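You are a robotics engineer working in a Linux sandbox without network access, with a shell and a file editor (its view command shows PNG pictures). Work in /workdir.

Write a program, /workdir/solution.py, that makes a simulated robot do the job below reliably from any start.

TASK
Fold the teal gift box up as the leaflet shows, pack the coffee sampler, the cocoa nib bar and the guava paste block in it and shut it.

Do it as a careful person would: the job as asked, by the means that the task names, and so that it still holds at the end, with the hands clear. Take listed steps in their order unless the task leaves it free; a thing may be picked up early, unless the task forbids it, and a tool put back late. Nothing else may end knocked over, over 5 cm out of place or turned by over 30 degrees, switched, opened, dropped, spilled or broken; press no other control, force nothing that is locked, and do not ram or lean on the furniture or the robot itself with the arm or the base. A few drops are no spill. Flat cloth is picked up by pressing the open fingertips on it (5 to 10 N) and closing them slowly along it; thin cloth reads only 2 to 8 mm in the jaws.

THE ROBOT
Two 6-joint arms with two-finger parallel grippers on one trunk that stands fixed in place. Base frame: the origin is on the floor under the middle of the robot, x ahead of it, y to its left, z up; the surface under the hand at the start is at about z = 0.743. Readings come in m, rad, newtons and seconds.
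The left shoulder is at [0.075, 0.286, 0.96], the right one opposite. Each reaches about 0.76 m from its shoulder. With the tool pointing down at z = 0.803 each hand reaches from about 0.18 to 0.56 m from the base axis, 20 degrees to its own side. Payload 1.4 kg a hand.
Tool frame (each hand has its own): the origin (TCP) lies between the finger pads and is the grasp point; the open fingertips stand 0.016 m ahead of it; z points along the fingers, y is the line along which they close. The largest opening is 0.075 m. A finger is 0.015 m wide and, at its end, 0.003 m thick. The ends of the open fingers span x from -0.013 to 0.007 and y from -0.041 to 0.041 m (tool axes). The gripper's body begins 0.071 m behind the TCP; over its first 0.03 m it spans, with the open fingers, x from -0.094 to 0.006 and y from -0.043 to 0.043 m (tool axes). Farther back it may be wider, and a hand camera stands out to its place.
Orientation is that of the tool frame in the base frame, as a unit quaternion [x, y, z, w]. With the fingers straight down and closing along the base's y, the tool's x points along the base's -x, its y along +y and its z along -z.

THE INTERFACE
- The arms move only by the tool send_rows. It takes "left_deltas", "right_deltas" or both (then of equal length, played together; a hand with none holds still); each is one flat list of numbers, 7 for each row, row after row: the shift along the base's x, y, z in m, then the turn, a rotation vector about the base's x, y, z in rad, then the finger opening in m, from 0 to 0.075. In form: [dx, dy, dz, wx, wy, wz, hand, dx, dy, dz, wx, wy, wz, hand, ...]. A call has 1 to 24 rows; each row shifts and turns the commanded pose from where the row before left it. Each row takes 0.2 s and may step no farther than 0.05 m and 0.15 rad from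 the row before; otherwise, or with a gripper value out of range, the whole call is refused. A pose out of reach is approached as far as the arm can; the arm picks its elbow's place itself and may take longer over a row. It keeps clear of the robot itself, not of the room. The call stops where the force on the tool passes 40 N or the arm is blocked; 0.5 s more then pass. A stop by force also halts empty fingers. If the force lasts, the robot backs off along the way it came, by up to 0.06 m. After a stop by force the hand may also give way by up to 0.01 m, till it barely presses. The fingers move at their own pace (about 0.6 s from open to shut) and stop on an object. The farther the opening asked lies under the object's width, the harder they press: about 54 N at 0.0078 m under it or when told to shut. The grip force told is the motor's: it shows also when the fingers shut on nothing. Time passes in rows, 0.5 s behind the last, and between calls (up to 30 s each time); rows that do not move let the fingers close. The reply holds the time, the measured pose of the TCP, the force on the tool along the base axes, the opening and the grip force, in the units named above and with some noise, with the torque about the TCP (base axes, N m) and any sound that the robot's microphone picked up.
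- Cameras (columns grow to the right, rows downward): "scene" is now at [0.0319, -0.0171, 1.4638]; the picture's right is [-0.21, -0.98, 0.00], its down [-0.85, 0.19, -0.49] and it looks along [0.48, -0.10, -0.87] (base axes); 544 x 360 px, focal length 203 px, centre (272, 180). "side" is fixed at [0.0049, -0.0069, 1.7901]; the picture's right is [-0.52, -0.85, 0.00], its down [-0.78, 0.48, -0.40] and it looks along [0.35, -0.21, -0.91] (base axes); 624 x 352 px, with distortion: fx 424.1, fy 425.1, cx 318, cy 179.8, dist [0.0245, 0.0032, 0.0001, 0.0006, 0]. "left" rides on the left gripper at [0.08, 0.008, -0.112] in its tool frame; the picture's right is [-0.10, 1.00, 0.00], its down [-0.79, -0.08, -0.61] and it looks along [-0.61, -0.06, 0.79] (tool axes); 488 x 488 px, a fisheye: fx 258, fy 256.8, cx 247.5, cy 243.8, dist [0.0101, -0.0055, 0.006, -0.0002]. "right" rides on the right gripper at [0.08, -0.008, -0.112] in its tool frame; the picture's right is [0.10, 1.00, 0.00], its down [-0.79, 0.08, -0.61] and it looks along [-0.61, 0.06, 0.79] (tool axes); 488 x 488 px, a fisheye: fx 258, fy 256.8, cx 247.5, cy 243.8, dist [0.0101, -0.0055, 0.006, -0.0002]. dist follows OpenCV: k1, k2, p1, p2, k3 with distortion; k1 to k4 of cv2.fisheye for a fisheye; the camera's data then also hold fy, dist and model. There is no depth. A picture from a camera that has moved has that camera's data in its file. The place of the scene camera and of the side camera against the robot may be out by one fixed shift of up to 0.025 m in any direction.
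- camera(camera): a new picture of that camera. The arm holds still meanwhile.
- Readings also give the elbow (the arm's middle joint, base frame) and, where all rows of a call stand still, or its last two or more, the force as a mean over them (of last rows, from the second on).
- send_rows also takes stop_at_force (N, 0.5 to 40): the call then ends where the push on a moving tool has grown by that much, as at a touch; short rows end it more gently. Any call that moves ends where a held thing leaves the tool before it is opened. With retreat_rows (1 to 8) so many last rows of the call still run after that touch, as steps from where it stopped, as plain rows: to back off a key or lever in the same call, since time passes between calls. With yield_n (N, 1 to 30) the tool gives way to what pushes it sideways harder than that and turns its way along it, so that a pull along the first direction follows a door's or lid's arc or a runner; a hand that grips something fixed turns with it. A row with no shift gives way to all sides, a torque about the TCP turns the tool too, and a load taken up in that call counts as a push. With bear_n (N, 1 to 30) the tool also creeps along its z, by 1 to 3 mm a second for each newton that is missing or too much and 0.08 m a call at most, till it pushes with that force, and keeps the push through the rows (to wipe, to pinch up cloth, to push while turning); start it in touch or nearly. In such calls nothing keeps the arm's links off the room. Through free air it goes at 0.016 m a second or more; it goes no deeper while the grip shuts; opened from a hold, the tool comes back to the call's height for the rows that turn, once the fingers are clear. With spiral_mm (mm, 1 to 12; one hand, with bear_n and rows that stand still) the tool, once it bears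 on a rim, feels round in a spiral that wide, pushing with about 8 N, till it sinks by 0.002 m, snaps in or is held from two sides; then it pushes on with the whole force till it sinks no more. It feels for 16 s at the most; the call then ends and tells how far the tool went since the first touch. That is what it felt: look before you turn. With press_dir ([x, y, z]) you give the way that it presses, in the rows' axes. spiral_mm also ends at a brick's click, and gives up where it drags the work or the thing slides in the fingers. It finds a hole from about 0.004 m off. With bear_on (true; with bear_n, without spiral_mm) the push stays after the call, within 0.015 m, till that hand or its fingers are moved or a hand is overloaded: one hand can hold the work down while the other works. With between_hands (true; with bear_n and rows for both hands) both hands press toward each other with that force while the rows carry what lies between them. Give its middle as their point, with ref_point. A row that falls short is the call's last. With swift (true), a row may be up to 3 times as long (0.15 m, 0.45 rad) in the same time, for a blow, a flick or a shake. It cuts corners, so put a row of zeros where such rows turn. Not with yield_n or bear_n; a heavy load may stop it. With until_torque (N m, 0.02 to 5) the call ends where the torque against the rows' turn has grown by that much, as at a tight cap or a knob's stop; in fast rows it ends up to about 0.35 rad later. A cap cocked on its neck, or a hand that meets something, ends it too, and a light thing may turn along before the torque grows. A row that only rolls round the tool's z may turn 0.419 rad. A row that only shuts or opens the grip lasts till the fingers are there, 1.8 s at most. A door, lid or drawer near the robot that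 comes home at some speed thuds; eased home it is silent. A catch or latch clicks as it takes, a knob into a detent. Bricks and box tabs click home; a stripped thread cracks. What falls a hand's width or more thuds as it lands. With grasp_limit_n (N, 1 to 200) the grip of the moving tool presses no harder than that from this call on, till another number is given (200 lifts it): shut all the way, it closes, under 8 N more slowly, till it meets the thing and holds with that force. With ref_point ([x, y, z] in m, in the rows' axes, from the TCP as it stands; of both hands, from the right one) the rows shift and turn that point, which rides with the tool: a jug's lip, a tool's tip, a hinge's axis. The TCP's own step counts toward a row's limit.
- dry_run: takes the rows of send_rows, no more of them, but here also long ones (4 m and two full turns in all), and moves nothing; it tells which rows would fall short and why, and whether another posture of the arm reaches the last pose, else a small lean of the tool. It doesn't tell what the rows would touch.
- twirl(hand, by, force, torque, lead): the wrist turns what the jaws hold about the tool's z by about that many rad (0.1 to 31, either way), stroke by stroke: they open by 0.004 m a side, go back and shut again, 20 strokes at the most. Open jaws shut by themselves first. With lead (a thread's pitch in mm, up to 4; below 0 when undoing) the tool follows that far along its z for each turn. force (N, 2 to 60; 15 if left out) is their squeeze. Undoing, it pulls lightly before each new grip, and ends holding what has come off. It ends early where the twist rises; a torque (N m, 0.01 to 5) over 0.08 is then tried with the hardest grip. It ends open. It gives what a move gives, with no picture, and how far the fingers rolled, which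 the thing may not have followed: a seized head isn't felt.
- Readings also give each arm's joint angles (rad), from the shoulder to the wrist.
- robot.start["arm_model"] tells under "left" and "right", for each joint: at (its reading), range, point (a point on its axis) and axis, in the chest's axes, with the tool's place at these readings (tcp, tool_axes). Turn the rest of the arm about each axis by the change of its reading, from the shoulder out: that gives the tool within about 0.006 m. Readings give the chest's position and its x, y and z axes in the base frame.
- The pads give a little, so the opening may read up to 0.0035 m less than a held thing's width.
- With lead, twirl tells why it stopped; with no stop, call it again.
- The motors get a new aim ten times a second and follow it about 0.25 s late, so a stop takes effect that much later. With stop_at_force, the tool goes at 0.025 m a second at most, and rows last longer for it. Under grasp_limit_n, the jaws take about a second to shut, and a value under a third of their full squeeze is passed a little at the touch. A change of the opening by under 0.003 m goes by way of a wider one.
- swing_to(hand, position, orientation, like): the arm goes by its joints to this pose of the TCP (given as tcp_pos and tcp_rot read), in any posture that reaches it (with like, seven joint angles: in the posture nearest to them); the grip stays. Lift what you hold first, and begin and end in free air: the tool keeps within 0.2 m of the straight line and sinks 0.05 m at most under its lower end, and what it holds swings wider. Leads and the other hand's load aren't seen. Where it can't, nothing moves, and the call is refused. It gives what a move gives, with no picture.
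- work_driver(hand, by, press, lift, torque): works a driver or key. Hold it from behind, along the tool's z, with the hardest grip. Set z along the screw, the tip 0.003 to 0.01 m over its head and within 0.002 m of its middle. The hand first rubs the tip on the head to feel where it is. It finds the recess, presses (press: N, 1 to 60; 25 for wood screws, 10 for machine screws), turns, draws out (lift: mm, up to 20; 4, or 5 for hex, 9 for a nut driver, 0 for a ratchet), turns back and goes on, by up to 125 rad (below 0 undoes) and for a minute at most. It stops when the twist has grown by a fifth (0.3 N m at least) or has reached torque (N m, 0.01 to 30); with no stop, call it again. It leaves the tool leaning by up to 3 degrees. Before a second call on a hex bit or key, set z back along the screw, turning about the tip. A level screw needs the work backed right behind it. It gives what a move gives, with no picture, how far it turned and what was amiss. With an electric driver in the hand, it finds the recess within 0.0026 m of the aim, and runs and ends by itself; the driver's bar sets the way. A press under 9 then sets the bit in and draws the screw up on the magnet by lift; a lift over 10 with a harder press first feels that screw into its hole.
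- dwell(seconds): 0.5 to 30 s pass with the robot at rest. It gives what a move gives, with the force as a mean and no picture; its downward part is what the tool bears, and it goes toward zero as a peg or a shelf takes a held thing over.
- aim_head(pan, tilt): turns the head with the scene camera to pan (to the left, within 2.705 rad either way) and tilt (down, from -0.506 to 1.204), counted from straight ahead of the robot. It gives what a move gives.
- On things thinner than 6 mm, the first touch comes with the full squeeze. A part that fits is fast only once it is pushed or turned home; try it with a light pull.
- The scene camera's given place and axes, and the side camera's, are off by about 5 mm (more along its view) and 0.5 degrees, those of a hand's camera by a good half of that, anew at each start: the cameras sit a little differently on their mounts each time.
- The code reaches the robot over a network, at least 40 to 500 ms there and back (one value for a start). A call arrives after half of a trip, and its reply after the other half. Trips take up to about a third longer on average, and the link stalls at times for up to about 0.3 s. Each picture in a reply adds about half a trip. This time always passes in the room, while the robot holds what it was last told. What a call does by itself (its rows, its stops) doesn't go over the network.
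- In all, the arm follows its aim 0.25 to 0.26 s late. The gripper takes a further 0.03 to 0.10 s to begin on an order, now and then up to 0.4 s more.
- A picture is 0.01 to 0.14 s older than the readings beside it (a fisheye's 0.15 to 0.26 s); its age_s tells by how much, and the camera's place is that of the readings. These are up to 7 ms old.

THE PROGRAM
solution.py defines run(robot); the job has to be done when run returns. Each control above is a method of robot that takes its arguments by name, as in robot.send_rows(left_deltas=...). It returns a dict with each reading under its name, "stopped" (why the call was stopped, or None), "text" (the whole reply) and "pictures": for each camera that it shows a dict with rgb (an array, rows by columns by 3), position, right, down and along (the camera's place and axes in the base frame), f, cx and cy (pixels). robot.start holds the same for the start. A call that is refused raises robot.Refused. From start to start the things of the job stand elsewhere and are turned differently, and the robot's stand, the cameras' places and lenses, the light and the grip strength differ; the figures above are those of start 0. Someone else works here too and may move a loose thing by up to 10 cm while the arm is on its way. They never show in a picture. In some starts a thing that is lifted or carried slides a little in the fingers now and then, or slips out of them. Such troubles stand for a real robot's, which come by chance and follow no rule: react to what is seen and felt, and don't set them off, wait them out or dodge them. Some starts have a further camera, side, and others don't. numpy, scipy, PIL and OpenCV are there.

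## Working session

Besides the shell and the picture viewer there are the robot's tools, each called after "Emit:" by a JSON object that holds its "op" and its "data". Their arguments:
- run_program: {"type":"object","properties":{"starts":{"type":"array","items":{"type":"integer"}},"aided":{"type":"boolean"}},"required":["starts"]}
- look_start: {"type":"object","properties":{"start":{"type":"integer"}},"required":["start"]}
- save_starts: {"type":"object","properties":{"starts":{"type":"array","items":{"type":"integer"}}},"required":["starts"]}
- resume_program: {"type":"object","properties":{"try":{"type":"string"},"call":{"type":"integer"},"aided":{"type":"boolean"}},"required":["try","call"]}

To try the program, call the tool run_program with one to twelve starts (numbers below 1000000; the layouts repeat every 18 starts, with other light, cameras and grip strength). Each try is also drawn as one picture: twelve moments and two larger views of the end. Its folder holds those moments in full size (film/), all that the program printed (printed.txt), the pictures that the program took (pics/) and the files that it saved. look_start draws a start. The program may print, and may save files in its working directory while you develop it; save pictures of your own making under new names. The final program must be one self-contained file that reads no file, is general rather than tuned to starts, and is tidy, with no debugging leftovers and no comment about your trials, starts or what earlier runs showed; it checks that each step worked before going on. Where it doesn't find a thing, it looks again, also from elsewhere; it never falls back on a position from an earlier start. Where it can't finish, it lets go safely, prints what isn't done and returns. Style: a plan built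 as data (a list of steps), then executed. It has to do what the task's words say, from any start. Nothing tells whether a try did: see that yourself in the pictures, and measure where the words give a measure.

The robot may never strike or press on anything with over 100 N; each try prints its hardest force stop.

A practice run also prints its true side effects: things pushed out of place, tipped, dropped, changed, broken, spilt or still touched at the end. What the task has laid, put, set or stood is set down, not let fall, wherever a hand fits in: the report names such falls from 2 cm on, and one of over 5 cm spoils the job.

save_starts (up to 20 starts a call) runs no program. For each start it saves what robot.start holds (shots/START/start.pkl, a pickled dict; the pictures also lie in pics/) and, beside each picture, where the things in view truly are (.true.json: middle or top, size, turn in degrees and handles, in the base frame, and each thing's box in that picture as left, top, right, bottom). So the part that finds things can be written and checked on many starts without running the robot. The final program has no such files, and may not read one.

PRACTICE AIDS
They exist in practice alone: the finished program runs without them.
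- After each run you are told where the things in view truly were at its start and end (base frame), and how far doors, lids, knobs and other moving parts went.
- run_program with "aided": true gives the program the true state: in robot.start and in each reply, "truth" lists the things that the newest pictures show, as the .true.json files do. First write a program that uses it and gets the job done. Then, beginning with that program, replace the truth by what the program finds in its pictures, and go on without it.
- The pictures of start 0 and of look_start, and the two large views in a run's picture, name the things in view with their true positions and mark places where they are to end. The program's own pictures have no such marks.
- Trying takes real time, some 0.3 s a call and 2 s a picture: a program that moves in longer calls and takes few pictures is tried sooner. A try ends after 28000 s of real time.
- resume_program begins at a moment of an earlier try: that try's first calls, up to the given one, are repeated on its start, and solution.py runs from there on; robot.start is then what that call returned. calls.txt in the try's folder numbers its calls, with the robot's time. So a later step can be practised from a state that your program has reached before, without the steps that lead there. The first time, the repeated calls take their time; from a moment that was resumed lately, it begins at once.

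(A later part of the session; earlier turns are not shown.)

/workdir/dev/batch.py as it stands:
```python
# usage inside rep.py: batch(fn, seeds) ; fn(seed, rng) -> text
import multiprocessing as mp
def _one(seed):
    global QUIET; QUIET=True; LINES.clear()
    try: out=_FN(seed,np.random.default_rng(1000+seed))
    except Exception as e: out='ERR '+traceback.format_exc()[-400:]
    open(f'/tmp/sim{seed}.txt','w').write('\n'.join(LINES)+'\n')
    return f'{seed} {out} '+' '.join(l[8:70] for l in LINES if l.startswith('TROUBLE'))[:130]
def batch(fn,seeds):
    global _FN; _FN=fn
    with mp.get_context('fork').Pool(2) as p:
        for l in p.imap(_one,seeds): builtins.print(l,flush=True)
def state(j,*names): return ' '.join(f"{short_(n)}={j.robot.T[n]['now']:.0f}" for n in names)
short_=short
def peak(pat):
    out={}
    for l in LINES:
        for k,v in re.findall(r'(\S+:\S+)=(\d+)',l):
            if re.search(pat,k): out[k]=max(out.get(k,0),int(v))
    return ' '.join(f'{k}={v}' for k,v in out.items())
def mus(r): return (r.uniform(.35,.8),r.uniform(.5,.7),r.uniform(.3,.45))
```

```bash
cd /workdir; cat src/d1_goods.py src/d3_lid.py src/bb_things.py
```

```text
# ---------------------------------------------------------------- handling the goods

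# How a good is held: the hand, the turn of the grip against the good, and the hand's nod and lean.
Hold = namedtuple('Hold', 'hand twist nod lean')

# Each good's place across the box: where it is lowered, where it is set down, and its tilt on the way.
SLOTS = {'coffee sampler': (-42, -45, 9), 'cocoa nib bar': (16, 3, 0), 'guava paste block': (52, 50, -9)}


def at_good(job, name, hold, place, up=0, grip=75, tilt=0):
    """The waypoint at which a hand has a good that lies at this place, or so much above it."""
    width, _, height = GOODS[name].size
    lean = hold.lean + SIDE[hold.hand] * tilt
    Z = max(height - 13, 4) + abs(sin(lean)) * width / 2 + up
    return job.way(hold.hand, 0, -max(up - 60, 0) * sin(hold.nod), Z, nod=hold.nod, lean=lean, grip=grip,
                   place=(*place[:2], place[2] + hold.twist))


def best_hold(job, name, nods, goal=None):
    """The most comfortable hold with which a good can be picked up, and set down lengthwise at a goal."""
    place, rated = job.goods[name], []
    hand = 'left' if place[1] > 0 else 'right'
    for flip, skew, nod, lean in product((0, 180), (0, -12, 12, -24, 24), nods, (0,) if goal is None else (0, -8, 8, -15, 15)):
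        hold = Hold(hand, flip + skew, nod, lean)
        spots = [place] if goal is None else [place, (*goal, -90 - hold.twist)]
        margin = job.arms.margin(hand, *[at_good(job, name, hold, spot, up) for spot in spots for up in (0, 55, 100)])
        if margin > 0.03:
            rated.append((min(margin, 0.25) - abs(skew) / 100 - abs(lean) / 100 - abs(nod - 25) / 600, hold))
    return max(rated, default=(0, None))[1]


def holds(job, name, hand):
    return abs(job.arms.opening(hand) + 1.5 - GOODS[name].size[0]) < 6


def pick(job, name, choose):
    """Picks a good up, looking again till it lies where the hand expects it."""
    for _ in range(4):
        if name not in job.goods:
            job.survey([name])
        hold = name in job.goods and choose()
        if not hold:
            raise Trouble(f'the {name} is out of sight or reach')
        place = job.goods[name]
        job.arms.swing({hold.hand: at_good(job, name, hold, place, 100)})
        if job.spot(job.sight.take(hold.hand), name, place, 140) <= 0.8:
            del job.goods[name]
        elif np.abs(offset(place, job.goods[name])).max() < 20:
            break
    else:
        raise Trouble(f'the {name} was lost from sight')
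    hand, at = hold.hand, partial(at_good, job, name, hold, job.goods[name])
    job.go(hand, at(40))
    job.arms.settle(hand, within=3)
    job.go(hand, at(3), step=12)
    job.go(hand, at())
    job.arms.settle(hand)
    job.go(hand, *[at(grip=0)] * 6, grasp_limit_n=30)
    rep(job, 'grip', hand)  #D
    if not holds(job, name, hand):
        raise Trouble(f'the hand missed the {name}')
    job.arms.trim[hand][:] = 0
    job.go(hand, at(35, 0), carrying=True)
    return hold


def in_the_way(job, spot):
    """Whether a good at this spot could be touched while the box is slid about and folded."""
    place = job.sight.place
    for _ in range(8):
        goal = next_stroke(job, place)
        for share in (0, 0.5, 1):
            origin, B = frame(place + offset(place, goal) * share)
            if np.linalg.norm(origin[:2] + CARD.points @ B[:2, :2].T - spot[:2], axis=1).min() < 70:
                return True
        place = goal
    return abs(spot[1]) < (340 if spot[0] < 600 else 230)


def free_spots(job, name):
    """Spots of bare table beside the work, the best first."""
    x0, y0, _ = job.goods[name]
    u, v = np.meshgrid(np.arange(-60.0, 61, 6), np.arange(-48.0, 49, 6))
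    wide = np.meshgrid(np.arange(200.0, 620, 6), np.arange(-560.0, 560, 6))
    bare = np.float32(np.max([table_map(view, *wide)[0] for view in job.table_views], 0))
    spots = []
    for x, y in product(range(320, 540, 30), np.sign(y0) * np.array([375, 410, 445, 480])):
        others = [place for other, place in job.goods.items() if other != name]
        if not in_the_way(job, (x, y)) and all(np.hypot(x - p[0], y - p[1]) > 108 for p in others):
            share = cv2.remap(bare, np.float32(x + u - 200) / 6, np.float32(y + v + 560) / 6, cv2.INTER_LINEAR)
            own = np.hypot(x + u - x0, y + v - y0) < 65
            if np.maximum(share, own).mean() > 0.96:
                spots.append((np.hypot(x - x0, y - y0) + 0.6 * abs(x - 400), (x, y)))
    return [spot for _, spot in sorted(spots)]


PACKING_NODS = (24, 29, 34, 40)


def lies_ready(job, name):
    return name in job.goods and not in_the_way(job, job.goods[name]) and bool(best_hold(job, name, PACKING_NODS))


def put_down(job, name, hold, place):
    hand, at = hold.hand, partial(at_good, job, name, hold, place)
    job.arms.swing({hand: at(45, 0)}, carrying=True)
    job.go(hand, at(12, 0), at(0, 0), step=12, carrying=True)
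    job.arms.settle(hand, within=2.5)
    job.go(hand, *[at(0)] * 4, at(40), at(100))
    del job.goods[name]
    job.spot(job.sight.take(hand), name, place, 140)


def set_aside(job, name):
    """Lays a good lengthwise beside the work."""
    chosen = {}

    def choose():
        for spot in free_spots(job, name)[:10]:
            chosen['spot'], hold = spot, best_hold(job, name, range(-30, 51, 10), spot)
            if hold:
                return hold

    hold = pick(job, name, choose)
    log('aside', hold, chosen)  #D
    put_down(job, name, hold, np.array([*chosen['spot'], -90 - hold.twist]))


def in_box(job, name):
    """A good's X, Y and turn in the box's frame."""
    shift = offset(job.sight.place, job.goods[name])
    return np.r_[rot_z(-job.sight.place[2])[:2, :2] @ shift[:2], wrap(2 * shift[2]) / 2]


def is_packed(job, name):
    if name not in job.goods:
        return False
    X, Y, angle = in_box(job, name)
    half = np.abs(rot_z(angle)[:2, :2]) @ GOODS[name].size[:2] / 2
    return abs(X) + half[0] < 86 and abs(Y) + half[1] < 60


def pack(job, name):
    """Lays a good in its slot in the box."""
    if name in job.goods and not best_hold(job, name, PACKING_NODS):
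        set_aside(job, name)
    hold = pick(job, name, lambda: best_hold(job, name, PACKING_NODS))
    hand, (entry, slot, tilt) = hold.hand, SLOTS[name]
    origin, B = frame(job.sight.place)
    slid = np.zeros(2)

    def at(X, up, grip=0):
        place = np.r_[origin[:2] + B[:2, :2] @ ([X, 2] - slid), job.sight.place[2] - hold.twist]
        return at_good(job, name, hold, place, up + 3, grip, tilt)

    job.arms.swing({hand: at(SIDE[hand] * 250, 45)}, carrying=True)
    job.go(hand, at(SIDE[hand] * 190, 90), carrying=True)
    job.go(hand, at(entry, 90), at(entry, 66), carrying=True)
    job.arms.settle(hand)
    rep(job, 'over', hand); snap(job, hand, 'over')  #D
    job.go(hand, at(entry, 27), step=15, carrying=True)
    job.arms.settle(hand)
    job.go(hand, at(entry, 4), at(slot, 2), at(slot, 0), step=8, carrying=True)
    rep(job, 'down', hand)  #D
    gap = GOODS[name].size[0] + 6
    job.go(hand, *[at(slot, 0, gap)] * 3, at(slot + 27 * sin(tilt), 27, gap), step=10)
    job.go(hand, at(slot + 60 * sin(tilt), 107, gap))
    del job.goods[name]
    job.spot(job.sight.take(hand), name, origin, 70, level=3, border=0)
    job.hover([hand])


# ---------------------------------------------------------------- the lid

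def flip(job, hands, roll):
    """Turns hands about their fingers, well clear of the lid."""
    job.hover(hands, 240, 0, 200, lean=50, nod=10, roll=roll)


def fold_tuck(job, top=130):
    """The left hand holds the lid and braces it while a fingertip of the right bends the tuck over."""
    def lid(out, grip, press=0):
        way = job.behind('left', 'lid', (58, 206), {}, off=0, lean=68, roll=-90, nod=job.sight.folds['back'] - 90, grip=grip)
        return drawn_back(way, out)._replace(push=np.array([0, 0, -press]))

    def at(a, force=0, off=5):
        how = ramp(a, [0, 30, 60, 90], lean=[60, 48, 36, 30], nod=[-6, 2, 8, 15], roll=[94, 96, 96, 90])
        return job.behind('right', 'tuck', (20, 290), {'tuck': a}, force, off, **how)

    def bend(*steps):
        ways = [at(a, force) for a, force in steps]
        braces = [hold._replace(push=hold.push - w.push, point=hold.R.T @ (w.p + w.R @ w.point - hold.p)) for w in ways]
        job.arms.move({'right': ways, 'left': braces}, step=10)

    hold = lid(0, 0, 3)
    flip(job, ['left'], -65)
    job.go('left', lid(120, 75), lid(90, 75))
    job.arms.settle('left')
    job.go('left', lid(0, 75), step=15)
    job.arms.settle('left')
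    job.go('left', *[lid(0, 0)] * 5, hold, grasp_limit_n=200)
    rep(job, 'lid', 'left')  #D
    job.go('right', job.way('right', 190, 40, 230, lean=55, roll=90), job.way('right', 125, 95, 230, lean=60, nod=-3, roll=92),
           at(-15, 0, 14))
    for a in np.linspace(0, top, 9)[1:]:
        bend(*[(b, 0.05 * (b + 18)) for b in (a - top / 16, a)])
        job.arms.correct(*HANDS, most=20)
    job.arms.settle(*HANDS, within=2, most=20)
    rep(job, 'top', 'right')  #D
    job.sight.expect({'tuck': 76})
    job.arms.wait(10)
    for h in HANDS:
        job.arms.trim[h] *= 0.3
    bend((top - 20, top * 0.025), (top * 0.7, top * 0.008), (top * 0.55, 0), (top * 0.42, 0))
    job.go('left', hold)
    job.go('right', job.way('right', 200, 30, 240, lean=50, roll=90), step=20)
    job.go('left', *[lid(0, 40)] * 3, lid(110, 40))
    flip(job, ['left'], -65)
    flip(job, ['left'], 60)


def start_wings(job, top=90):
    """Grips both wings and turns them as far as the wrists go."""
    def at(hand, a, grip, r=32):
        return job.behind(hand, f'{hand} wing', (87.2 + r, 186 + (r - 32) * 0.35), {f'{hand} wing': a}, off=0,
                          lean=np.interp(a, [0, 85], [61, 71]), roll=90, yaw=-a, grip=grip)

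    flip(job, HANDS, 90)
    job.both(at, (0, 60, 100), (0, 60, 70))
    job.arms.settle(*HANDS, within=3)
    job.both(at, (0, 60), step=15)
    job.both(at, *[(0, 0)] * 5, grasp_limit_n=200)
    job.both(at, *[(a, 0) for a in np.linspace(0, top, 6)], step=15)
    rep(job, 'top', 'right')  #D
    rest = 0.56 * top
    job.sight.expect({f'{h} wing': rest for h in HANDS})
    job.arms.wait(5)
    job.both(at, (top * 0.8, 0), (rest, 0), *[(rest, 30)] * 3, (rest, 30, 80), step=15)
    flip(job, HANDS, 90)


def fold_wings(job, top=156):
    """Pushes both wings in and squeezes them against the lid, so that they spring back to right angles."""
    def at(hand, a, force=0, gap=None, r=35, out=0, off=4):
        across = r * sin(a) - off * cos(a) + 1.5
        way = job.behind(hand, f'{hand} wing', (87.2 + r, 192), {f'{hand} wing': a}, 0, off, lean=64, roll=-90, finger=1,
                         gap=gap or across)
        inward = frame(job.sight.place)[1][:, 0] * -SIDE[hand]
        return way._replace(push=inward * force, p=way.p - inward * out)

    now = min(job.sight.folds[f'{h} wing'] for h in HANDS)
    flip(job, HANDS, -65)
    job.both(at, (now, 0, 60, 44, 70), (now, 0, 60, 44, 22))
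    job.arms.settle(*HANDS, within=2)
    for a, gap, r in ((66, 60, 43), (82, 60, 40), (98, 56, 37), (112, 50, 35)):
        job.both(at, (a, 0.07 * (a - now * 0.7), gap, r), step=10)
        job.arms.correct(*HANDS)
    job.both(at, *[(116, 5)] * 2, (128, 6))
    job.arms.correct(*HANDS)
    job.both(at, (135, 6), (145, 6), *[(top, 5, None, 35, 0, 1.5)] * 3, step=10, grasp_limit_n=200)
    job.arms.settle(*HANDS, within=3)
    rep(job, 'top', 'right', 1)  #D
    job.sight.expect({f'{h} wing': 92 for h in HANDS})
    job.arms.wait(10)
    job.arms.forget()
    job.both(at, (135,), (115, 0, 48), (95, 0, 58), (85, 0, 58), (85, 0, 58, 35, 80), step=15)
    flip(job, HANDS, -65)
    flip(job, HANDS, 60)


def shut(job, top=132):
    """Pinches the tuck towards the lid, lowers the lid till the tuck is inside and presses it home."""
    hand = 'right'

    def on(panel, spot, tilt, tuck):
        R, t = folded({**job.sight.folds, 'lid': tilt + 90 - job.sight.folds['back'], 'tuck': tuck})[panel]
        return (R @ [0, spot, -1.5] + t)[1:]

    def nip(tilt, tuck, press=0, r=34, wider=0, up=0):
        """One fingertip on the tuck, the other behind the lid, which leans forward by tilt."""
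        nod = max(tilt - 90 + tuck / 2, -20)
        Y, Z = on('tuck', 246.1 + r, tilt, tuck) + rot_z(nod)[:2, :2] @ [-wider / 2, up + 4]
        span = (r * sin(tuck) - 1.5 * cos(tuck) + 1.5) / cos(tilt - nod)
        return job.way(hand, 10, Y, Z, lean=42, roll=90, nod=nod, finger=-1, gap=span + wider,
                       push=(0, press * sin(tilt), -press * cos(tilt)))

    def flat(tilt, nod, gap, press, up=0):
        Y, Z = on('lid', 246.1 - 24, tilt, 0)
        return job.way(hand, 10, Y, Z + 4 + up, lean=42, roll=90, nod=nod, finger=1, gap=gap,
                       push=(0, -press * cos(tilt), -press * sin(tilt)))

    def stop(off, out=0, up=0):
        return job.way(OTHER[hand], 30 + out, -66 - off, 25 + out * 0.3 + up, lean=45, nod=12, roll=90)

    now = job.sight.folds['tuck']
    job.arms.move({hand: [job.way(hand, 170, 25, 225, lean=42, roll=90, grip=60), nip(0, now, wider=20, up=24)],
                   OTHER[hand]: [stop(20, 130, 60), stop(14, 20), stop(1)]})
    job.arms.settle(*HANDS)
    job.go(hand, nip(0, now, wider=20, up=2), nip(-3, 95, 3, wider=8), nip(-3, 108, 6, wider=2), nip(-3, 122, 8), step=8)
    job.arms.correct(hand)
    job.go(hand, nip(-3, 128, 8), *[nip(-3, top, 7)] * 3, step=8)
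    rep(job, 'nipped', hand, -1)  #D
    for tilt in (15, 30, 45, 60, 72):
        job.arms.correct(hand)
        job.go(hand, nip(tilt, top, 5), step=8)
        rep(job, f'lid{tilt} {job.arms.miss(hand, job.arms.way[hand]).round()}', hand, -1)  #D
    job.arms.correct(hand)
    snap(job, 'scene', 'half')  #D
    job.go(hand, nip(73, 125, 2, 30), nip(74, 112, 0, 22), flat(74, 30, 34, 2), flat(75, 12, 60, 3), step=8)
    rep(job, 'off', hand, 1)  #D
    job.go(hand, flat(82, 12, 60, 5), flat(90, 12, 60, 10), flat(90, 12, 60, 16), step=8)
    job.sight.expect({'lid': 90, 'tuck': 91, 'back': 90})
    job.arms.wait(10)
    job.arms.move({hand: [flat(90, 12, 60, 0, 4), flat(90, 12, 60, 0, 70)], OTHER[hand]: [stop(14, 20), stop(20, 130, 60)]}, step=15)


# ---------------------------------------------------------------- the goods and the table

def oval(x, y, across, along, first=0, last=360):
    angles = np.linspace(first, last, 16)
    return np.c_[x + across * cos(angles), y + along * sin(angles)]


def bowl(y):
    return [(oval(0, y, 14, 13, 180), (160, 95, 70)), (oval(0, y, 12, 9, 0, 180), (80, 60, 58))]


# A good's width, length and height, its colour, and the patches of the print on its top.
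Good = namedtuple('Good', 'size colour print')
GOODS = {
    'coffee sampler': Good((46, 85, 20), (178, 62, 60), [
        (oblong(-23, 23, -31, 29), (238, 230, 220)), (oblong(-18, 18, 12, 24), (175, 165, 160)),
        (oblong(-13, 13, 32, 39), (220, 160, 155)), (oblong(-7, 7, -38, -33), (210, 135, 130)), *bowl(-15)]),
    'cocoa nib bar': Good((40, 88, 16), (215, 190, 75), [
        ([(-20, -44), (20, -44), (20, 10), (-20, -1)], (215, 212, 200)), (oblong(-16, 16, 26, 37), (120, 102, 58)),
        (oblong(-16, 16, -40, -36), (165, 163, 155)), *bowl(-16)]),
    'guava paste block': Good((42, 70, 17), (215, 138, 160), [
        ([(-21, -35), (21, -35), (21, 9), (-21, 0)], (218, 210, 192)), (oblong(-17, 17, 19, 31), (135, 85, 98)),
        (oblong(-16, 16, -32, -27), (172, 165, 150)), (oval(-4, -15, 8.5, 8.5), (232, 155, 55)),
        (oval(6, -12, 7, 7), (232, 155, 55))])}
SHADED_WOOD = (135, 92, 68)


def shades(rgb):
    """Brightness and two colour differences, which the light only shifts."""
    red, green, blue = np.log(rgb + 12).transpose(2, 0, 1)
    return cv2.GaussianBlur(np.dstack([(red + green + blue) / 3, 1.6 * (red - green), 1.2 * (green - blue)]), (0, 0), 1)


def sketch(good, cell, border):
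    """A good's top as it looks from above, with a border of table."""
    half = np.round((np.array(good.size[:2]) + 2 * border) / cell) * cell / 2
    image = np.full((*np.int32(half[::-1] * 8), 3), SHADED_WOOD, np.float32)
    width, length = good.size[0] / 2, good.size[1] / 2
    for outline, colour in [(oblong(-width, width, -length, length), good.colour), *good.print]:
        cv2.fillPoly(image, [np.int32((outline + half) * 4)], colour)
    return shades(cv2.resize(image, tuple(np.int32(np.round(2 * half / cell))), interpolation=cv2.INTER_AREA))


def match_good(view, good, middle, axes, reach, turns, cell, border):
    """The best match of a good's top in a plane: its score, middle and turn."""
    template = sketch(good, cell, border)
    n = int(reach / cell)
    u, v = np.meshgrid(*[(np.arange(-n, n + size) - (size - 1) / 2) * cell for size in template.shape[1::-1]])
    best = (-1, middle, 0)
    for angle in turns:
        A = axes @ rot_z(angle)
        patch = view.sample(view.rgb, view.project(middle + np.dstack([u, v]) @ A[:, :2].T))
        match = cv2.matchTemplate(shades(patch), template, cv2.TM_CCOEFF_NORMED)
        i, j = np.unravel_index(match.argmax(), match.shape)
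        if match[i, j] > best[0]:
            best = (match[i, j], middle + A[:, :2] @ [j - n, i - n] * cell, angle)
    return best


def find_good(view, name, middle, reach, axes=np.eye(3), turns=range(0, 360, 12), border=3):
    """As match_good, first coarsely and then finely; the score is 0 where another good fits better."""
    _, middle, angle = match_good(view, GOODS[name], middle, axes, reach, turns, 4, border)
    score, middle, angle = match_good(view, GOODS[name], middle, axes, 6, angle + np.arange(-9, 10, 1.5), 2, border)
    rival = max(match_good(view, GOODS[other], middle, axes, 10, [angle], 2, border)[0] for other in GOODS if other != name)
    return score * (score > rival), middle, angle


def table_map(view, x, y):
    """Where the table shows bare wood and where paper, on a grid of places."""
    rgb = view.sample(view.rgb, view.project(np.stack([x, y, np.full_like(x, TABLE)], -1))) + 5
    warmth, light = np.log(rgb[..., 0] / rgb[..., 2]), rgb.sum(2)
    warm = warmth > 0.3
    usual, level = np.median(warmth[warm]), np.median(light[warm])
    wood = (np.abs(warmth - usual) < 0.25) & (light > 0.4 * level) & (light < 1.7 * level)
    return wood, (warmth < usual - 0.3) & (rgb[..., 0] > 0.75 * rgb[..., 1]) & (light > 0.9 * level)


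def find_leaflet(view):
    """How far ahead the leaflet stands."""
    x, y = np.meshgrid(np.arange(300.0, 1000, 4), np.arange(-300.0, 300, 4))
    paper = cv2.morphologyEx(np.uint8(table_map(view, x, y)[1]), cv2.MORPH_CLOSE, np.ones((5, 5)))
    paper = cv2.morphologyEx(paper, cv2.MORPH_OPEN, np.ones((27, 3)), borderValue=0)
    return x[(paper > 0) & (np.abs(y) < 110)].min(initial=x.max())
```

```bash
cd /workdir; cat dev/rep.py; cat /tmp/b1.py; cat dev/dbg.py 2>/dev/null || cat src/dbg.py; nproc; free -g
```

```text
"""My own rough physics stand-in (from measured sizes), for designing moves."""
import mujoco,sys,pickle,glob,os,io,traceback
SRC=''.join(open(f).read() for f in sorted(glob.glob('/workdir/src/*.py')))
exec(SRC)
np.set_printoptions(precision=1,suppress=True,linewidth=200)
from scipy.spatial import ConvexHull
S=lambda v:' '.join(f'{x:.6g}' for x in np.ravel(v))
def panels():
    P=[('base',None,(0,0),None,[(-96.6,-60),(96.6,-60),(96.6,60),(-96.6,60)])]
    R=lambda x0,x1,y0,y1:[(x0,y0),(x1,y0),(x1,y1),(x0,y1)]
    P+=[('front wall','base',(0,-61.5),(-1,0,0),R(-93.5,93.5,-125.3,-63)),('back wall','base',(0,61.5),(1,0,0),R(-93.5,93.5,63,125.1)),
        ('lid','back wall',(0,126.6),(1,0,0),R(-85.7,85.7,128.1,244.6)),('tuck flap','lid',(0,246.1),(1,0,0),[(-81,247.6),(81,247.6),(81,286),(72,301.5),(63,304),(-63,304),(-72,301.5),(-81,286)])]
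    for s,n in((1,'right'),(-1,'left')):
        M=lambda p:[(s*x,y) for x,y in p]; ax=(0,-s,0)
        for t,w in((-1,'front'),(1,'back')): P.append((f'{n} {w} ear',w+' wall',(s*95,0),ax,M([(x,t*y) for x,y in[(96.5,64),(147,64),(150,67),(150,107.5),(126,122),(96.5,124)]])))
        P+=[(n+' outer wall','base',(s*98.1,0),ax,M(R(99.6,161.7,-62.5,62.5))),(n+' wall top',n+' outer wall',(s*163.2,0),ax,M(R(164.7,168.5,-58.7,58.7))),
            (n+' inner wall',n+' wall top',(s*170,0),ax,M([(171.5,-58.7),(230,-56),(230,56),(171.5,58.7)])),
            (n+' lid wing','lid',(s*87.2,0),ax,M([(88.7,128.5),(99,131.5),(110,137.5),(120,147),(128,157),(141,179),(141,219),(88.7,238)]))]
    return P
PAN=panels(); SEC=[(0,-9,4,2),(28,-36,5,6.5),(45,-60,5,14),(58,-92,6,21),(80,-92,6,24)]
GSZ={n:g.size for n,g in GOODS.items()}
def build(place,goods,mu):
    meshes=[]; verts={}
    def mesh(name,v,attr): v=np.array(v,float)/1e3; meshes.append(f'<mesh name="{name}" vertex="{S(v)}"/>'); return f'<geom name="{name}" type="mesh" mesh="{name}" {attr}/>'
    def panel(name):
        _,par,o,ax,poly=next(p for p in PAN if p[0]==name); po=next((p[2] for p in PAN if p[0]==par),None)
        g=mesh(name,[(x-o[0],y-o[1],z) for x,y in poly for z in(-1.5,1.5)],'density="160" contype="1" conaffinity="1"'); kids=''.join(panel(p[0]) for p in PAN if p[1]==name)
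        if par is None: return f'<body name="base" pos="{place[0]/1e3} {place[1]/1e3} 0.7445" euler="0 0 {np.radians(place[2])}"><freejoint/>{g}{kids}</body>'
        L=np.ptp(np.array(poly)@np.abs(ax[:2])); k=0.4*L/190*(.6 if 'inner' in name else 1.3 if 'top' in name else 1); hi=2.1 if 'top' in name or 'inner' in name else 3.05
        return f'<body name="{name}" pos="{(o[0]-po[0])/1e3} {(o[1]-po[1])/1e3} 0"><joint name="{name}" axis="{S(ax)}" stiffness="{k}" damping="{k*.03}" armature="2e-5" range="-1.7 {hi}"/>{g}{kids}</body>'
    def arm(h):
        q0=np.array([0,0,np.pi/2,0,np.pi/2,0]); p,R,P,A=forward(h,q0); x=''; prev=np.zeros(3)
        for i in range(6):
            kp=STIFFNESS[i]/1e3; x+=f'<body name="{h}{i}" pos="{S((P[i]-prev)/1e3)}"><inertial pos="0 0 0" mass="{[1,1,1,.4,.3,.3][i]}" diaginertia=".002 .002 .002"/><joint name="{h}{i}" axis="{S(A[i])}" stiffness="{kp}" damping="{kp*.07}" frictionloss="{kp*STICTION[i]}" solreffriction=".004 1" solimpfriction=".99 .999 .001" armature="{.03 if i<3 else .003}"/>'; prev=P[i]
            if i in(3,4): x+=f'<geom name="{h[0]}wrist{i}" type="sphere" size=".04" contype="1" conaffinity="1"/>'
        a='contype="1" conaffinity="1" mass=".03"'; x+=f'<body name="{h}" pos="{S((p-prev)/1e3)}" quat="{S(np.roll(Rotation.from_matrix(R).as_quat(),1))}">'
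        bx=lambda n,x0,x1,y0,y1,h0,h1:mesh(h[0]+n,[(X,Y,16-H) for X in(x0,x1) for Y in(y0,y1) for H in(h0,h1)],a); c=-8*SIDE[h]
        x+=bx('palm',-94,6,-43,43,84,117)+bx('motor',-74,-14,-30,30,117,160)+bx('cam',66,106,c-17,c+17,116,156)+bx('stalk',-14,70,c-8,c+8,135,152)
        for s in(1,-1):
            x+=f'<body name="{h}f{s}"><joint name="{h}f{s}" type="slide" axis="0 {s} 0" range="-.001 .0376" damping="150" armature="1"/>'
            for i in range(4): x+=mesh(f'{h[0]}F{"+" if s*-SIDE[h]>0 else "-"}{i}',[(X,s*Y,16-H) for H,x0,x1,t in SEC[i:i+2] for X in(x0,x1) for Y in(0,t)],a+f' friction="{mu[1]}"')
            x+='</body>'
        return x+'</body>'*7
    body=panel('base')+arm('left')+arm('right')
    for n,(x,y,a) in goods.items(): body+=f'<body name="{n}" pos="{x/1e3} {y/1e3} {.743+GSZ[n][2]/2e3}" euler="0 0 {np.radians(a)}"><freejoint/><geom name="{n}" type="box" size="{S(np.array(GSZ[n])/2e3)}" mass=".05"/></body>'
    eq=''.join(f'<joint joint1="{h}f1" joint2="{h}f-1" solref=".004 1"/>' for h in HANDS); ex=''.join(f'<exclude body1="{h}f1" body2="{h}f-1"/><exclude body1="{h}" body2="{h}4"/><exclude body1="{h}" body2="{h}3"/><exclude body1="{h}3" body2="{h}4"/><exclude body1="{h} outer wall" body2="{h} inner wall"/>' for h in HANDS)
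    return f'''<mujoco><compiler angle="radian"/><option timestep="0.001" integrator="implicitfast" cone="elliptic" impratio="10"/><default><geom friction="{mu[0]}" solref=".003 1" solimp=".99 .999 .0005"/></default><asset>{''.join(meshes)}</asset>
<worldbody><geom name="table" type="plane" size="1 1 .1" pos="0 0 .743" friction="{mu[2]}"/><geom name="platform" type="box" size=".15 .5 .008" pos="0 0 .885"/>{body}</worldbody><equality>{eq}</equality><contact>{ex}</contact></mujoco>'''
short=lambda n:''.join(w[0] for w in n.split()).upper() if ' ' in n else n
class Sim:
    Refused=RuntimeError
    def __init__(s,place=(350,0,-90),folds={},goods={},seed=None,mu=(.5,.55,.35),err=1.):
        s.m=m=mujoco.MjModel.from_xml_string(build(place,goods,mu)); s.d=d=mujoco.MjData(m); s.goods=goods
        s.cr=[p[0] for p in PAN[1:]]; s.ci=np.array([m.joint(n).qposadr[0] for n in s.cr]); s.cmd={}; s.lim=dict(left=54.,right=54.); s.g={}; s.hits={}; s.frames=[]; s.lock=set(); s.off={}
        s.q0=np.array([0,0,np.pi/2,0,np.pi/2,0]); s.qi={h:m.joint(h+'0').qposadr[0]+np.arange(6) for h in HANDS}; s.vi={h:m.joint(h+'0').dofadr[0]+np.arange(6) for h in HANDS}
        for n,a in folds.items(): i=s.ci[[short(c) for c in s.cr].index(n)]; d.qpos[i]=m.qpos_spring[i]=np.radians(a)
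        s.rng=rng=np.random.default_rng(seed); s.bias=rng.normal(size=3)*[.8,.8,.3]*err; s.clicks=0
        for h in HANDS:
            s.cmd[h]=(np.array([300,-290.*SIDE[h],960]),DOWN); q=inverse(h,*s.cmd[h])[0]; d.qpos[s.qi[h]]=m.qpos_spring[s.qi[h]]=q-s.q0; s.g[h]=75
            for f in(1,-1): d.joint(f'{h}f{f}').qpos=.0375
            s.off[h]=np.zeros(6) if seed is None else rng.normal(size=6)*[.003,.002,.002,.004,.004,.008]*err
        s.gj={h:[m.joint(f'{h}f{f}') for f in(1,-1)] for h in HANDS}; s.armv=np.concatenate([np.r_[s.vi[h],[j.dofadr[0] for j in s.gj[h]]] for h in HANDS]); s.names=[m.geom(i).name for i in range(m.ngeom)]
        s.aim={h:d.qpos[s.qi[h]].copy() for h in HANDS}; mujoco.mj_forward(m,d); s.tick(10); s.start=s.reply()
    def force(s,h):
        q=s.d.qpos[s.qi[h]]; p,R,P,A=forward(h,q+s.q0); J=np.vstack([np.cross(A,p-P).T/1e3,A.T]); return -np.linalg.lstsq(J.T,STIFFNESS/1e3*(s.m.qpos_spring[s.qi[h]]-q-.07*s.d.qvel[s.vi[h]]),rcond=.01)[0]
    def tick(s,n):
        m,d=s.m,s.d; f=np.zeros(6)
        for _ in range(n):
            d.qfrc_applied[s.armv]=d.qfrc_bias[s.armv]
            for h in HANDS:
                m.qpos_spring[s.qi[h]]+=(s.aim[h]-m.qpos_spring[s.qi[h]])*.07; g=sum(d.qpos[j.qposadr[0]] for j in s.gj[h])*1e3; e=s.g[h]-g-(8 if s.g[h]<.5 else 0)
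                for j in s.gj[h]: d.qfrc_applied[j.dofadr[0]]+=np.clip(e*(3 if abs(e)<2 else 6.9),-s.lim[h],20)
            th=d.qpos[s.ci]; st=m.qpos_spring[s.ci]; y=.24; tgt=np.where(th>y,.57*(th-y),-9); slow=np.where(th>y,.6*(th-.045),-9)
            st=np.maximum(st,tgt); st+=np.maximum(slow-st,0)*.01/3; st=np.minimum(st,th+.2)
            for h in HANDS:
                i=[s.cr.index(f'{h} {n}') for n in('outer wall','wall top','inner wall')]
                if h in s.lock or th[i].min()>1.3 and th[i].sum()>4.6: s.clicks+=h not in s.lock; s.lock.add(h); st[i]=np.pi/2; m.jnt_stiffness[[m.joint(s.cr[k]).id for k in i]]=5
            m.qpos_spring[s.ci]=st; mujoco.mj_step(m,d,10)
            if _%5==0:
                for k,(a,b) in enumerate(d.contact.geom):
                    a,b=s.names[a],s.names[b]; hand=lambda n:n[0] in'lr' and ' ' not in n and n!='lid'
                    if hand(b): a,b=b,a
                    if hand(a): mujoco.mj_contactForce(m,d,k,f); key=(a[:3] if a[1]=='F' and a[3] in'01' else a)+':'+short(b); s.hits[key]=max(s.hits.get(key,0),f[0])
    def reply(s,stopped=None):
        d=s.d; r=dict(time=d.time,stopped=stopped,text=(stopped or'')+' click'*s.clicks,pictures={})
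        for h in HANDS:
            p,R=forward(h,d.qpos[s.qi[h]]+s.q0-s.off[h])[:2]; F=s.force(h); r.update({h+'_tcp_pos':p/1e3,h+'_tcp_rot':Rotation.from_matrix(R).as_quat(),h+'_force':F[:3],h+'_torque':F[3:],h+'_grip_width':sum(d.qpos[j.qposadr[0]] for j in s.gj[h]),h+'_grip_force':0})
        T=[]; s.clicks=0
        for n in['base',*s.goods]: b=d.body(n); R=b.xmat.reshape(3,3); T.append(dict(name='teal gift box' if n=='base' else n,centre=b.xpos.round(4),yaw=round(np.degrees(np.arctan2(R[1,0],R[0,0])),1),tilt=int(np.degrees(np.arccos(min(1,R[2,2]))))))
        r['truth']=T+[dict(name='teal gift box '+n,now=np.degrees(d.qpos[i])) for n,i in zip(s.cr,s.ci)]; return r
    def send_rows(s,grasp_limit_n=None,**k):
        D={h:np.reshape(k[h+'_deltas'],(-1,7)) for h in HANDS if h+'_deltas' in k}; s.tick(10)
        for i in range(len(next(iter(D.values())))):
            for t in range(2):
                for h,r in D.items():
                    if grasp_limit_n: s.lim[h]=min(54,grasp_limit_n*.8)
                    p,R=s.cmd[h]; s.cmd[h]=(p+r[i,:3]*500,turn(r[i,3:6]/2)@R); s.aim[h]=inverse(h,*s.cmd[h])[0]-s.q0+s.off[h]; s.g[h]=r[i,6]*1e3
                s.tick(10)
            if any(np.linalg.norm(s.force(h)[:3])>40 for h in HANDS):
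                for h in HANDS: s.aim[h]=s.d.qpos[s.qi[h]].copy(); s.cmd[h]=forward(h,s.aim[h]+s.q0-s.off[h])[:2]
                s.tick(50); return s.reply(f'force stop in row {i}')
            if len(D[h])<3 and i==len(D[h])-1 and any(abs(s.g[h]-sum(s.d.qpos[j.qposadr[0]] for j in s.gj[h])*1e3)>3 for h in D): s.tick(80)
        s.tick(50); return s.reply()
    def dwell(s,seconds):
        s.tick(50); th=s.d.qpos[s.ci]; st=s.m.qpos_spring[s.ci]; s.m.qpos_spring[s.ci]=st+np.maximum(np.where(th>.24,.6*(th-.045),-9)-st,0)*(1-np.exp(-seconds/3)); s.tick(30); s.d.time+=seconds; return s.reply()
    def camera(s,camera): return {'pictures':{camera:None}}
    def aim_head(s,**k): return s.reply()
    def draw(s,tag,views=((-60,25),)):
        m,d=s.m,s.d; c=d.body('base').xpos+[0,0,.07]; out=[]
        for az,el in views:
            V=rot_x(el-90)@rot_z(90+az); im=np.full((300,380,3),235,np.uint8); Z=np.full((300,380),-9.)
            for g in range(2,m.ngeom):
                if m.geom_type[g]==7: i=m.geom_dataid[g]; v=m.mesh_vert[m.mesh_vertadr[i]:][:m.mesh_vertnum[i]]
                elif m.geom_type[g]==6: v=np.array([[a,b,e] for a in(-1,1) for b in(-1,1) for e in(-1,1)])*m.geom_size[g]
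                else: continue
                v=(v@d.geom_xmat[g].reshape(3,3).T+d.geom_xpos[g]-c)@V.T; H=ConvexHull(v); n=s.names[g]; col=np.array((200,190,60) if n in s.cr+['base'] else (60,60,220) if n in s.goods else (120,120,120) if n[0]=='r' else (110,150,190))
                for t,e in zip(H.simplices,H.equations):
                    if e[2]<.02: continue
                    k=np.zeros((300,380),np.uint8); cv2.fillConvexPoly(k,np.int32(v[t,:2]*[850,-850]+[190,160]),1); y,x=np.nonzero(k); z=np.minimum(-(e[0]*(x-190)/850-e[1]*(y-160)/850+e[3])/e[2],v[t,2].max()); ok=z>Z[y,x]
                    Z[y[ok],x[ok]]=z[ok]; im[y[ok],x[ok]]=col*(.65+.35*e[:3]@[.4,.7,.6])
            im[(np.abs(cv2.Laplacian(Z,-1))>.012)]=30; cv2.putText(im,str(tag),(3,14),0,.5,(0,0,0)); s.frames.append(im)
DBG=open('/workdir/dev/dbg.py').read(); exec(DBG); _rep=rep; _tab=tab; QUIET=False; DRAW=(); VIEWS=((-60,25),); LINES=[]
import builtins
def log(*a):
    LINES.append(' '.join(str(x) for x in a))
    if not QUIET: builtins.print(LINES[-1])
def hits(j,tag):
    s=j.robot.rb; h=[f'{k}={v:.0f}' for k,v in s.hits.items() if v>.3 and not re.match(r'.F.:base',k)]; s.hits={}
    if h: log('       ',*h)
    if str(tag) in DRAW: s.draw(tag,VIEWS)
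def rep(j,tag='',hand=None,finger=0): _rep(j,tag,hand,finger); hits(j,tag)
def tab(j,tag,hand): _tab(j,tag,hand); hits(j,tag)
def snap(*a): pass
def save(*a): pass
class Spy:
    def __init__(s,rb): s.rb=rb; s.start=s.last=rb.start; s.Refused=rb.Refused; s.n=0; s.prev={}; s.note(rb.start)
    def note(s,r): s.last=r; s.T={key(t['name']):dict(t,n=s.n) for t in r['truth']}; return r
    def __getattr__(s,name):
        def call(**k): s.n+=1; return s.note(getattr(s.rb,name)(**k))
        return call
def cheat(j,noise=1):
    s=j.robot.rb; T=j.robot.T; r=s.rng
    j.sight.place[:]=true_place(j)+noise*(s.bias+r.normal(size=3)*[.6,.6,.3]); j.sight.shape[3:]=[T[n]['now']+noise*r.normal()*(1.5 if n in('back','lid','front') else 2.5) for n in FOLDS]
    j.sight.expect({f'{h} {part}':90 for h in j.clicked for part in('outer','top','inner','front ear','back ear')})
def fake_look(j,before,loose=(),spread=3,scene=True):
    j.to_look(); j.hover(HANDS,300,-20,170); cheat(j); rep(j,'look')
def fake_spot(j,view,name,*a,**k):
    t=j.robot.T[name]; j.goods[name]=np.r_[t['centre'][:2]*1e3,t['yaw']]+j.robot.rb.rng.normal(size=3)*[1.5,1.5,1]; log('  spot',true_good(j,name)); return .9
Job.look=fake_look; Job.spot=fake_spot; Sight.take=lambda *a:None; Job.find_blank=lambda j:(cheat(j),rep(j,'blank')); Job.survey=lambda j,names:[fake_spot(j,0,n) for n in names]
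if not hasattr(Job,'to_look'): Job.to_look=lambda j:j.hover(HANDS,165,-10,170,lean=25,roll=80)
def start(clicked=(),**k):
    global ARM_USUAL; ARM_USUAL=ARM_USUAL*0
    s=Sim(**k); s.lock|=set(clicked); j=Job(Spy(s)); j.leaflet=700; j.measured=True; j.clicked=set(clicked); cheat(j,k.get('seed') is not None); j.survey(s.goods); changed(j)
    return j
def steps(j,a,b=None):
    try:
        for st in PLAN[a:(b or a)+1]: perform(j,st)
        log('FINISHED',j.count); return True
    except Trouble as e: log('EXC',e,j.count); return False
def show(j,cols=4):
    F=j.robot.rb.frames
    if F: F+=[F[0]*0]*(-len(F)%cols); cv2.imwrite('/workdir/pics/a.png',np.vstack([np.hstack(F[i:i+cols]) for i in range(0,len(F),cols)]))
def setq(j,folds=None,**ways):
    s=j.robot.rb; m,d=s.m,s.d; mg=9
    if folds is not None:
        d.qpos[s.ci]=0
        for n,a in folds.items(): d.qpos[s.ci[[short(c) for c in s.cr].index(n)]]=np.radians(a)
    for h,w in ways.items():
        q,k=inverse(h,w.p,w.R); mg=min(mg,k); d.qpos[s.qi[h]]=q-s.q0
        for f in(1,-1): d.joint(f'{h}f{f}').qpos=w.grip/2e3
    mujoco.mj_kinematics(m,d); return mg
def clr(j,h,skip=(),other=False):
    s=j.robot.rb; m,d=s.m,s.d; N=s.names; hand=lambda n:n[0] in'lr' and ' ' not in n and n!='lid'; out=[]
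    A=[i for i,n in enumerate(N) if hand(n) and n[0]==h[0]]; B=[i for i,n in enumerate(N) if not hand(n) or other and n[0]!=h[0]]
    for a in A:
        for b in B:
            if b>0 and np.linalg.norm(d.geom_xpos[a]-d.geom_xpos[b])>m.geom_rbound[a]+m.geom_rbound[b]+.03: continue
            key=N[a][1:]+':'+short(N[b])
            v=mujoco.mj_geomDistance(m,d,a,b,.04,None)*1e3
            if N[a][1]=='F' and N[a][3]=='0' and (short(N[b]) in skip or b==0) and v>-1: continue
            out.append((round(v,1),key))
    return sorted(out)
SHORT={'front':'FW','back':'BW','lid':'lid','tuck':'TF',**{f'{h} {a}':h[0].upper()+b for h in HANDS for a,b in(('front ear','FE'),('back ear','BE'),('wing','LW'),('outer','OW'),('top','WT'),('inner','IW'))}}
def dp(j,hand,steps,wayf,foldf,skip,leans,nods,rolls,cap=14,smooth=.04,others={},most=99):
    import itertools
    G=np.array(list(itertools.product(leans,nods,rolls)),float); Rs=Rotation.from_matrix([j.way(hand,0,0,0,lean=a,nod=b,roll=c).R for a,b,c in G]).as_quat(); D=np.degrees(2*np.arccos(np.clip(np.abs(Rs@Rs.T),0,1)))
    def one(a,g):
        mg=setq(j,{SHORT[k]:v for k,v in {**j.sight.folds,**foldf(a)}.items()},**others,**{hand:wayf(a,lean=g[0],nod=g[1],roll=g[2])})
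        return mg,([x for x in clr(j,hand,skip,bool(others)) if x[0]!=0]+[(40,'')] if mg>.1 else [(-30,'ik')])
    cost=0; back=[]
    for a in steps:
        c=np.array([(cap-min(cap,cl[0][0],mg*50))**2/cap for mg,cl in(one(a,g) for g in G)])
        T=np.add(cost,np.zeros(len(G)))[:,None]+smooth*D**2/30+(D>most)*99; back.append(T.argmin(0)); cost=T.min(0)+c
    k=cost.argmin(); out=[]
    for b in back[::-1]: out.append(G[k]); k=b[k]
    for a,g in zip(steps,out[::-1]): mg,cl=one(a,g); print(a,'lean,nod,roll',g,round(mg,2),cl[:3])
def tryit(j,f,*a,**k):
    try: f(j,*a,**k)
    except Trouble as e: log('TROUBLE',e,traceback.format_exc().count('\n') and traceback.extract_tb(sys.exc_info()[2])[1].lineno); rep(j,'trouble')
exec(open('/workdir/dev/batch.py').read())
if __name__=='__main__': exec(sys.stdin.read())
def f(seed,r):
    E={k:r.uniform(76,100) for k in('LFE','RFE','LBE','RBE')}
    j=start(place=(415+r.uniform(-17,17),r.uniform(-24,24),-90+r.uniform(-6,6)),folds=dict(FW=r.uniform(78,90),BW=r.uniform(68,88),LIW=r.uniform(12,28),RIW=r.uniform(12,28),RLW=r.uniform(-5,5),LLW=r.uniform(-5,5),**E),seed=seed,mu=mus(r))
    a=state(j,'front','back','left inner','right inner'); ok=steps(j,16,17)
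    return f"{ok} {list(j.count.values())} {a} -> {state(j,'front','back','lid','left wing','right wing')} {peak('LW|lid|TF|table|plat|BW')}"
batch(f,range(16))
def f(seed,r):
    E={k:90 for k in('LFE','RFE','LBE','RBE','LOW','ROW','LWT','RWT','LIW','RIW')}
    G={'coffee sampler':(r.uniform(330,500),375,-90+r.uniform(-20,20)),'cocoa nib bar':(r.uniform(330,500),480,90+r.uniform(-20,20)),'guava paste block':(r.uniform(330,500),-400,-90+r.uniform(-20,20))}
    j=start(place=(415+r.uniform(-17,17),r.uniform(-24,24),-90+r.uniform(-6,6)),folds=dict(FW=89,BW=r.uniform(82,89),RLW=r.uniform(-8,5),LLW=r.uniform(-8,5),**E),goods=G,seed=seed,mu=mus(r),clicked=HANDS)
    ok=steps(j,18,24)
    return f"{ok} {list(j.count.values())} -> {state(j,'front','back','lid','tuck','left wing','right wing')} {peak('table|plat|cam|wrist|motor')}"
batch(f,range(20,36))


import pickle, base64, zlib, traceback, sys
np.set_printoptions(precision=1, suppress=True, linewidth=220, legacy='1.25')
_LOG = []
def log(*a):
    if not _LOG: _LOG.append(open('log.txt', 'w'))
    _LOG[0].write(' '.join(str(x) for x in a) + '\n'); _LOG[0].flush()
def print(*a): log('PRINT', *a)
def key(n): return n.replace('teal gift box ', '').replace(' wall top', ' top').replace(' wall', '').replace('lid wing', 'wing').replace(' flap', '')
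def short(n): return ''.join(w[0] for w in n.split()).upper() if ' ' in n else n
class Spy:
    def __init__(s, robot, n0=0):
        s.rb = robot; s.start = robot.start; s.Refused = robot.Refused; s.last = dict(robot.start); s.n = n0; s.k = 0; s.tag = ''; s.job = None; s.T = {}; s.stage = ''; s.prev = {}
    def __getattr__(s, name):
        def call(**k):
            s.n += 1
            r = getattr(s.rb, name)(**k); s.last = {**s.last, **r}
            for t in r.get('truth') or []: s.T[key(t['name'])] = dict(t, n=s.n)
            if name == 'camera':
                s.k += 1; c = k['camera']; d = dict(s.last); d['pictures'] = {c: r['pictures'][c]}
                if s.job: d['state'] = s.job.sight.state.copy(); d['spread'] = np.float32(s.job.sight.spread)
                pickle.dump(d, open(f'shot{s.k:03d}_{s.tag or s.stage}_{c}.pkl', 'wb'))
            else:
                note = [l[:110] for l in r['text'].split('\n') if l and not l.startswith(('time', 'left_', 'right_', 'chest', 'head', 'left joints', 'right joints', 'stops so far'))]
                if note: log(f"  !{s.n} t={s.last['time']:.0f}", *note)
            return r
        return call
def truth(j, age=0): return {n: t for n, t in j.robot.T.items() if t['n'] >= j.robot.n - age}
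def true_place(j):
    b = j.robot.T.get('teal gift box'); return b and np.array([b['centre'][0] * 1e3, b['centre'][1] * 1e3, b['yaw']])
def true_good(j, n):
    b = j.robot.T.get(n); return b and f"true{np.array([*np.array(b['centre']) * 1e3 - [0, 0, 743], b['yaw']]).astype(int)}" + (f"tilt{b['tilt']}" if b['tilt'] else '')
def changed(j):
    out = []
    for n, t in sorted(truth(j).items()):
        if 'now' in t and abs(t['now'] - j.robot.prev.get(n, 0)) > 2.5: out.append(f"{short(n)}={t['now']:.0f}"); j.robot.prev[n] = t['now']
    return ' '.join(out)
def rep(j, tag='', hand=None, finger=0):
    b = j.robot.T.get('teal gift box')
    pos = f"{hand[0]}{j.tip(hand, finger).round().astype(int)} g{j.arms.opening(hand):.0f} F{(frame(j.sight.place)[1].T @ j.robot.last[hand + '_force']).round().astype(int)}" if hand else ''
    log(f"  {j.robot.n} {tag}", pos, b and f"box{true_place(j).astype(int)}" + (f" tilt{b['tilt']} z{b['centre'][2]}" if b['tilt'] else ''), changed(j))
def tab(j, tag, hand):
    T = truth(j); t, i = (T.get(f'{hand} {n}', {}).get('now') for n in ('top', 'inner'))
    log(' ', j.robot.n, tag, j.tip(hand).round(), f"g{j.arms.opening(hand):.1f} gf{j.robot.last[hand + '_grip_force']} F{np.round(j.robot.last[hand + '_force'])} t={t} i={i} heard={j.arms.heard}")
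def gauge(j):
    if true_place(j) is not None: j.gauge = offset(true_place(j), j.sight.place); log('gauge', j.gauge, 'errors', [np.degrees(j.arms.errors[h][:6]) for h in HANDS])
def compare(j):
    T = truth(j, 6); f = j.sight.folds; tp = true_place(j); seen = getattr(j, 'said', {}); j.said = dict(f)
    log(' look', j.sight.note, j.sight.place.round(), tp is not None and f"err{offset(tp, j.sight.place) - getattr(j, 'gauge', 0)}",
        ' '.join(f"{short(n)}={a:.0f}" + (f"({T[n]['now']:.0f})" if n in T else '') for n, a in f.items() if abs(a - seen.get(n, 0)) > 3 or n in T and abs(T[n]['now'] - a) > 5))
def snap(j, cam, tag): j.robot.tag = tag; j.robot.camera(camera=cam); j.robot.tag = ''
def note_margin(arms, h, ways):
    m = arms.margin(h, *ways)
    if m < 0:
        w = min(ways, key=lambda w: arms.margin(h, w)); f = sys._getframe()
        names = []
        while f and len(names) < 6: names.append(f'{f.f_code.co_name}:{f.f_lineno}'); f = f.f_back
        log('  margin', h, round(m, 2), w.p.round(), np.array2string(joints_for(h, w.p, w.R, arms.errors[h])[0], precision=2), names[2:5])
def in_trouble(j, e):
    log('TROUBLE', repr(e)[:100], [f'{f.name}:{f.lineno}' for f in traceback.extract_tb(e.__traceback__)][1:-1])
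    for h in HANDS: rep(j, 'exc', h); snap(j, h, 'exc')
    snap(j, 'scene', 'exc')
def save(j, name, index):
    a = j.arms; d = {k: v for k, v in j.__dict__.items() if k not in ('robot', 'arms', 'sight', 'table_views')}
    st = dict(n=j.robot.n, index=index, job=d, state=j.sight.state, spread=j.sight.spread, sent=a.sent, joints=a.joints, slack=a.slack, way={h: tuple(w) for h, w in a.way.items()}, reply={k: v for k, v in j.robot.last.items() if k != 'pictures'})
    pickle.dump(st, open(f'state_{name}.pkl', 'wb'))
def announce(j, step):
    i = PLAN.index(step); j.count = getattr(j, 'count', {}); j.count[i] = j.count.get(i, 0) + 1; name = f'{i}{"abcdefghijkl"[j.count[i] - 1]}'; j.robot.stage = name
    log(f"== {name} {step.aim} call {j.robot.n} t={j.robot.last['time']:.0f}"); save(j, name, i)
STATE = None; LAST = 99
def run(robot):
    spy = Spy(robot); st = STATE and pickle.loads(zlib.decompress(base64.b64decode(STATE)))
    if st: spy.start = {**st['reply'], **robot.start}; spy.last = dict(spy.start); spy.n = st['n']
    j = Job(spy); spy.job = j; first = 0
    if st:
        j.__dict__.update(st['job']); j.count = {}; j.sight.state[:] = st['state']; j.sight.spread = st['spread']; a = j.arms; first = st['index']
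        a.sent, a.joints, a.slack, a.way = st['sent'], st['joints'], st['slack'], {h: Way(*w) for h, w in st['way'].items()}
    try:
        for step in PLAN[first:LAST + 1]: perform(j, step)
        log('FINISHED')
        if LAST + 1 < len(PLAN): announce(j, PLAN[LAST + 1])
    except Exception as e:
        log('EXC', repr(e)[:150], [f'{f.name}:{f.lineno}' for f in traceback.extract_tb(e.__traceback__)][1:])
    log('end t=', j.robot.last['time'])
2
               total        used        free      shared  buff/cache   available
Mem:               3           0           3           0           0           3
Swap:              0           0           0
```

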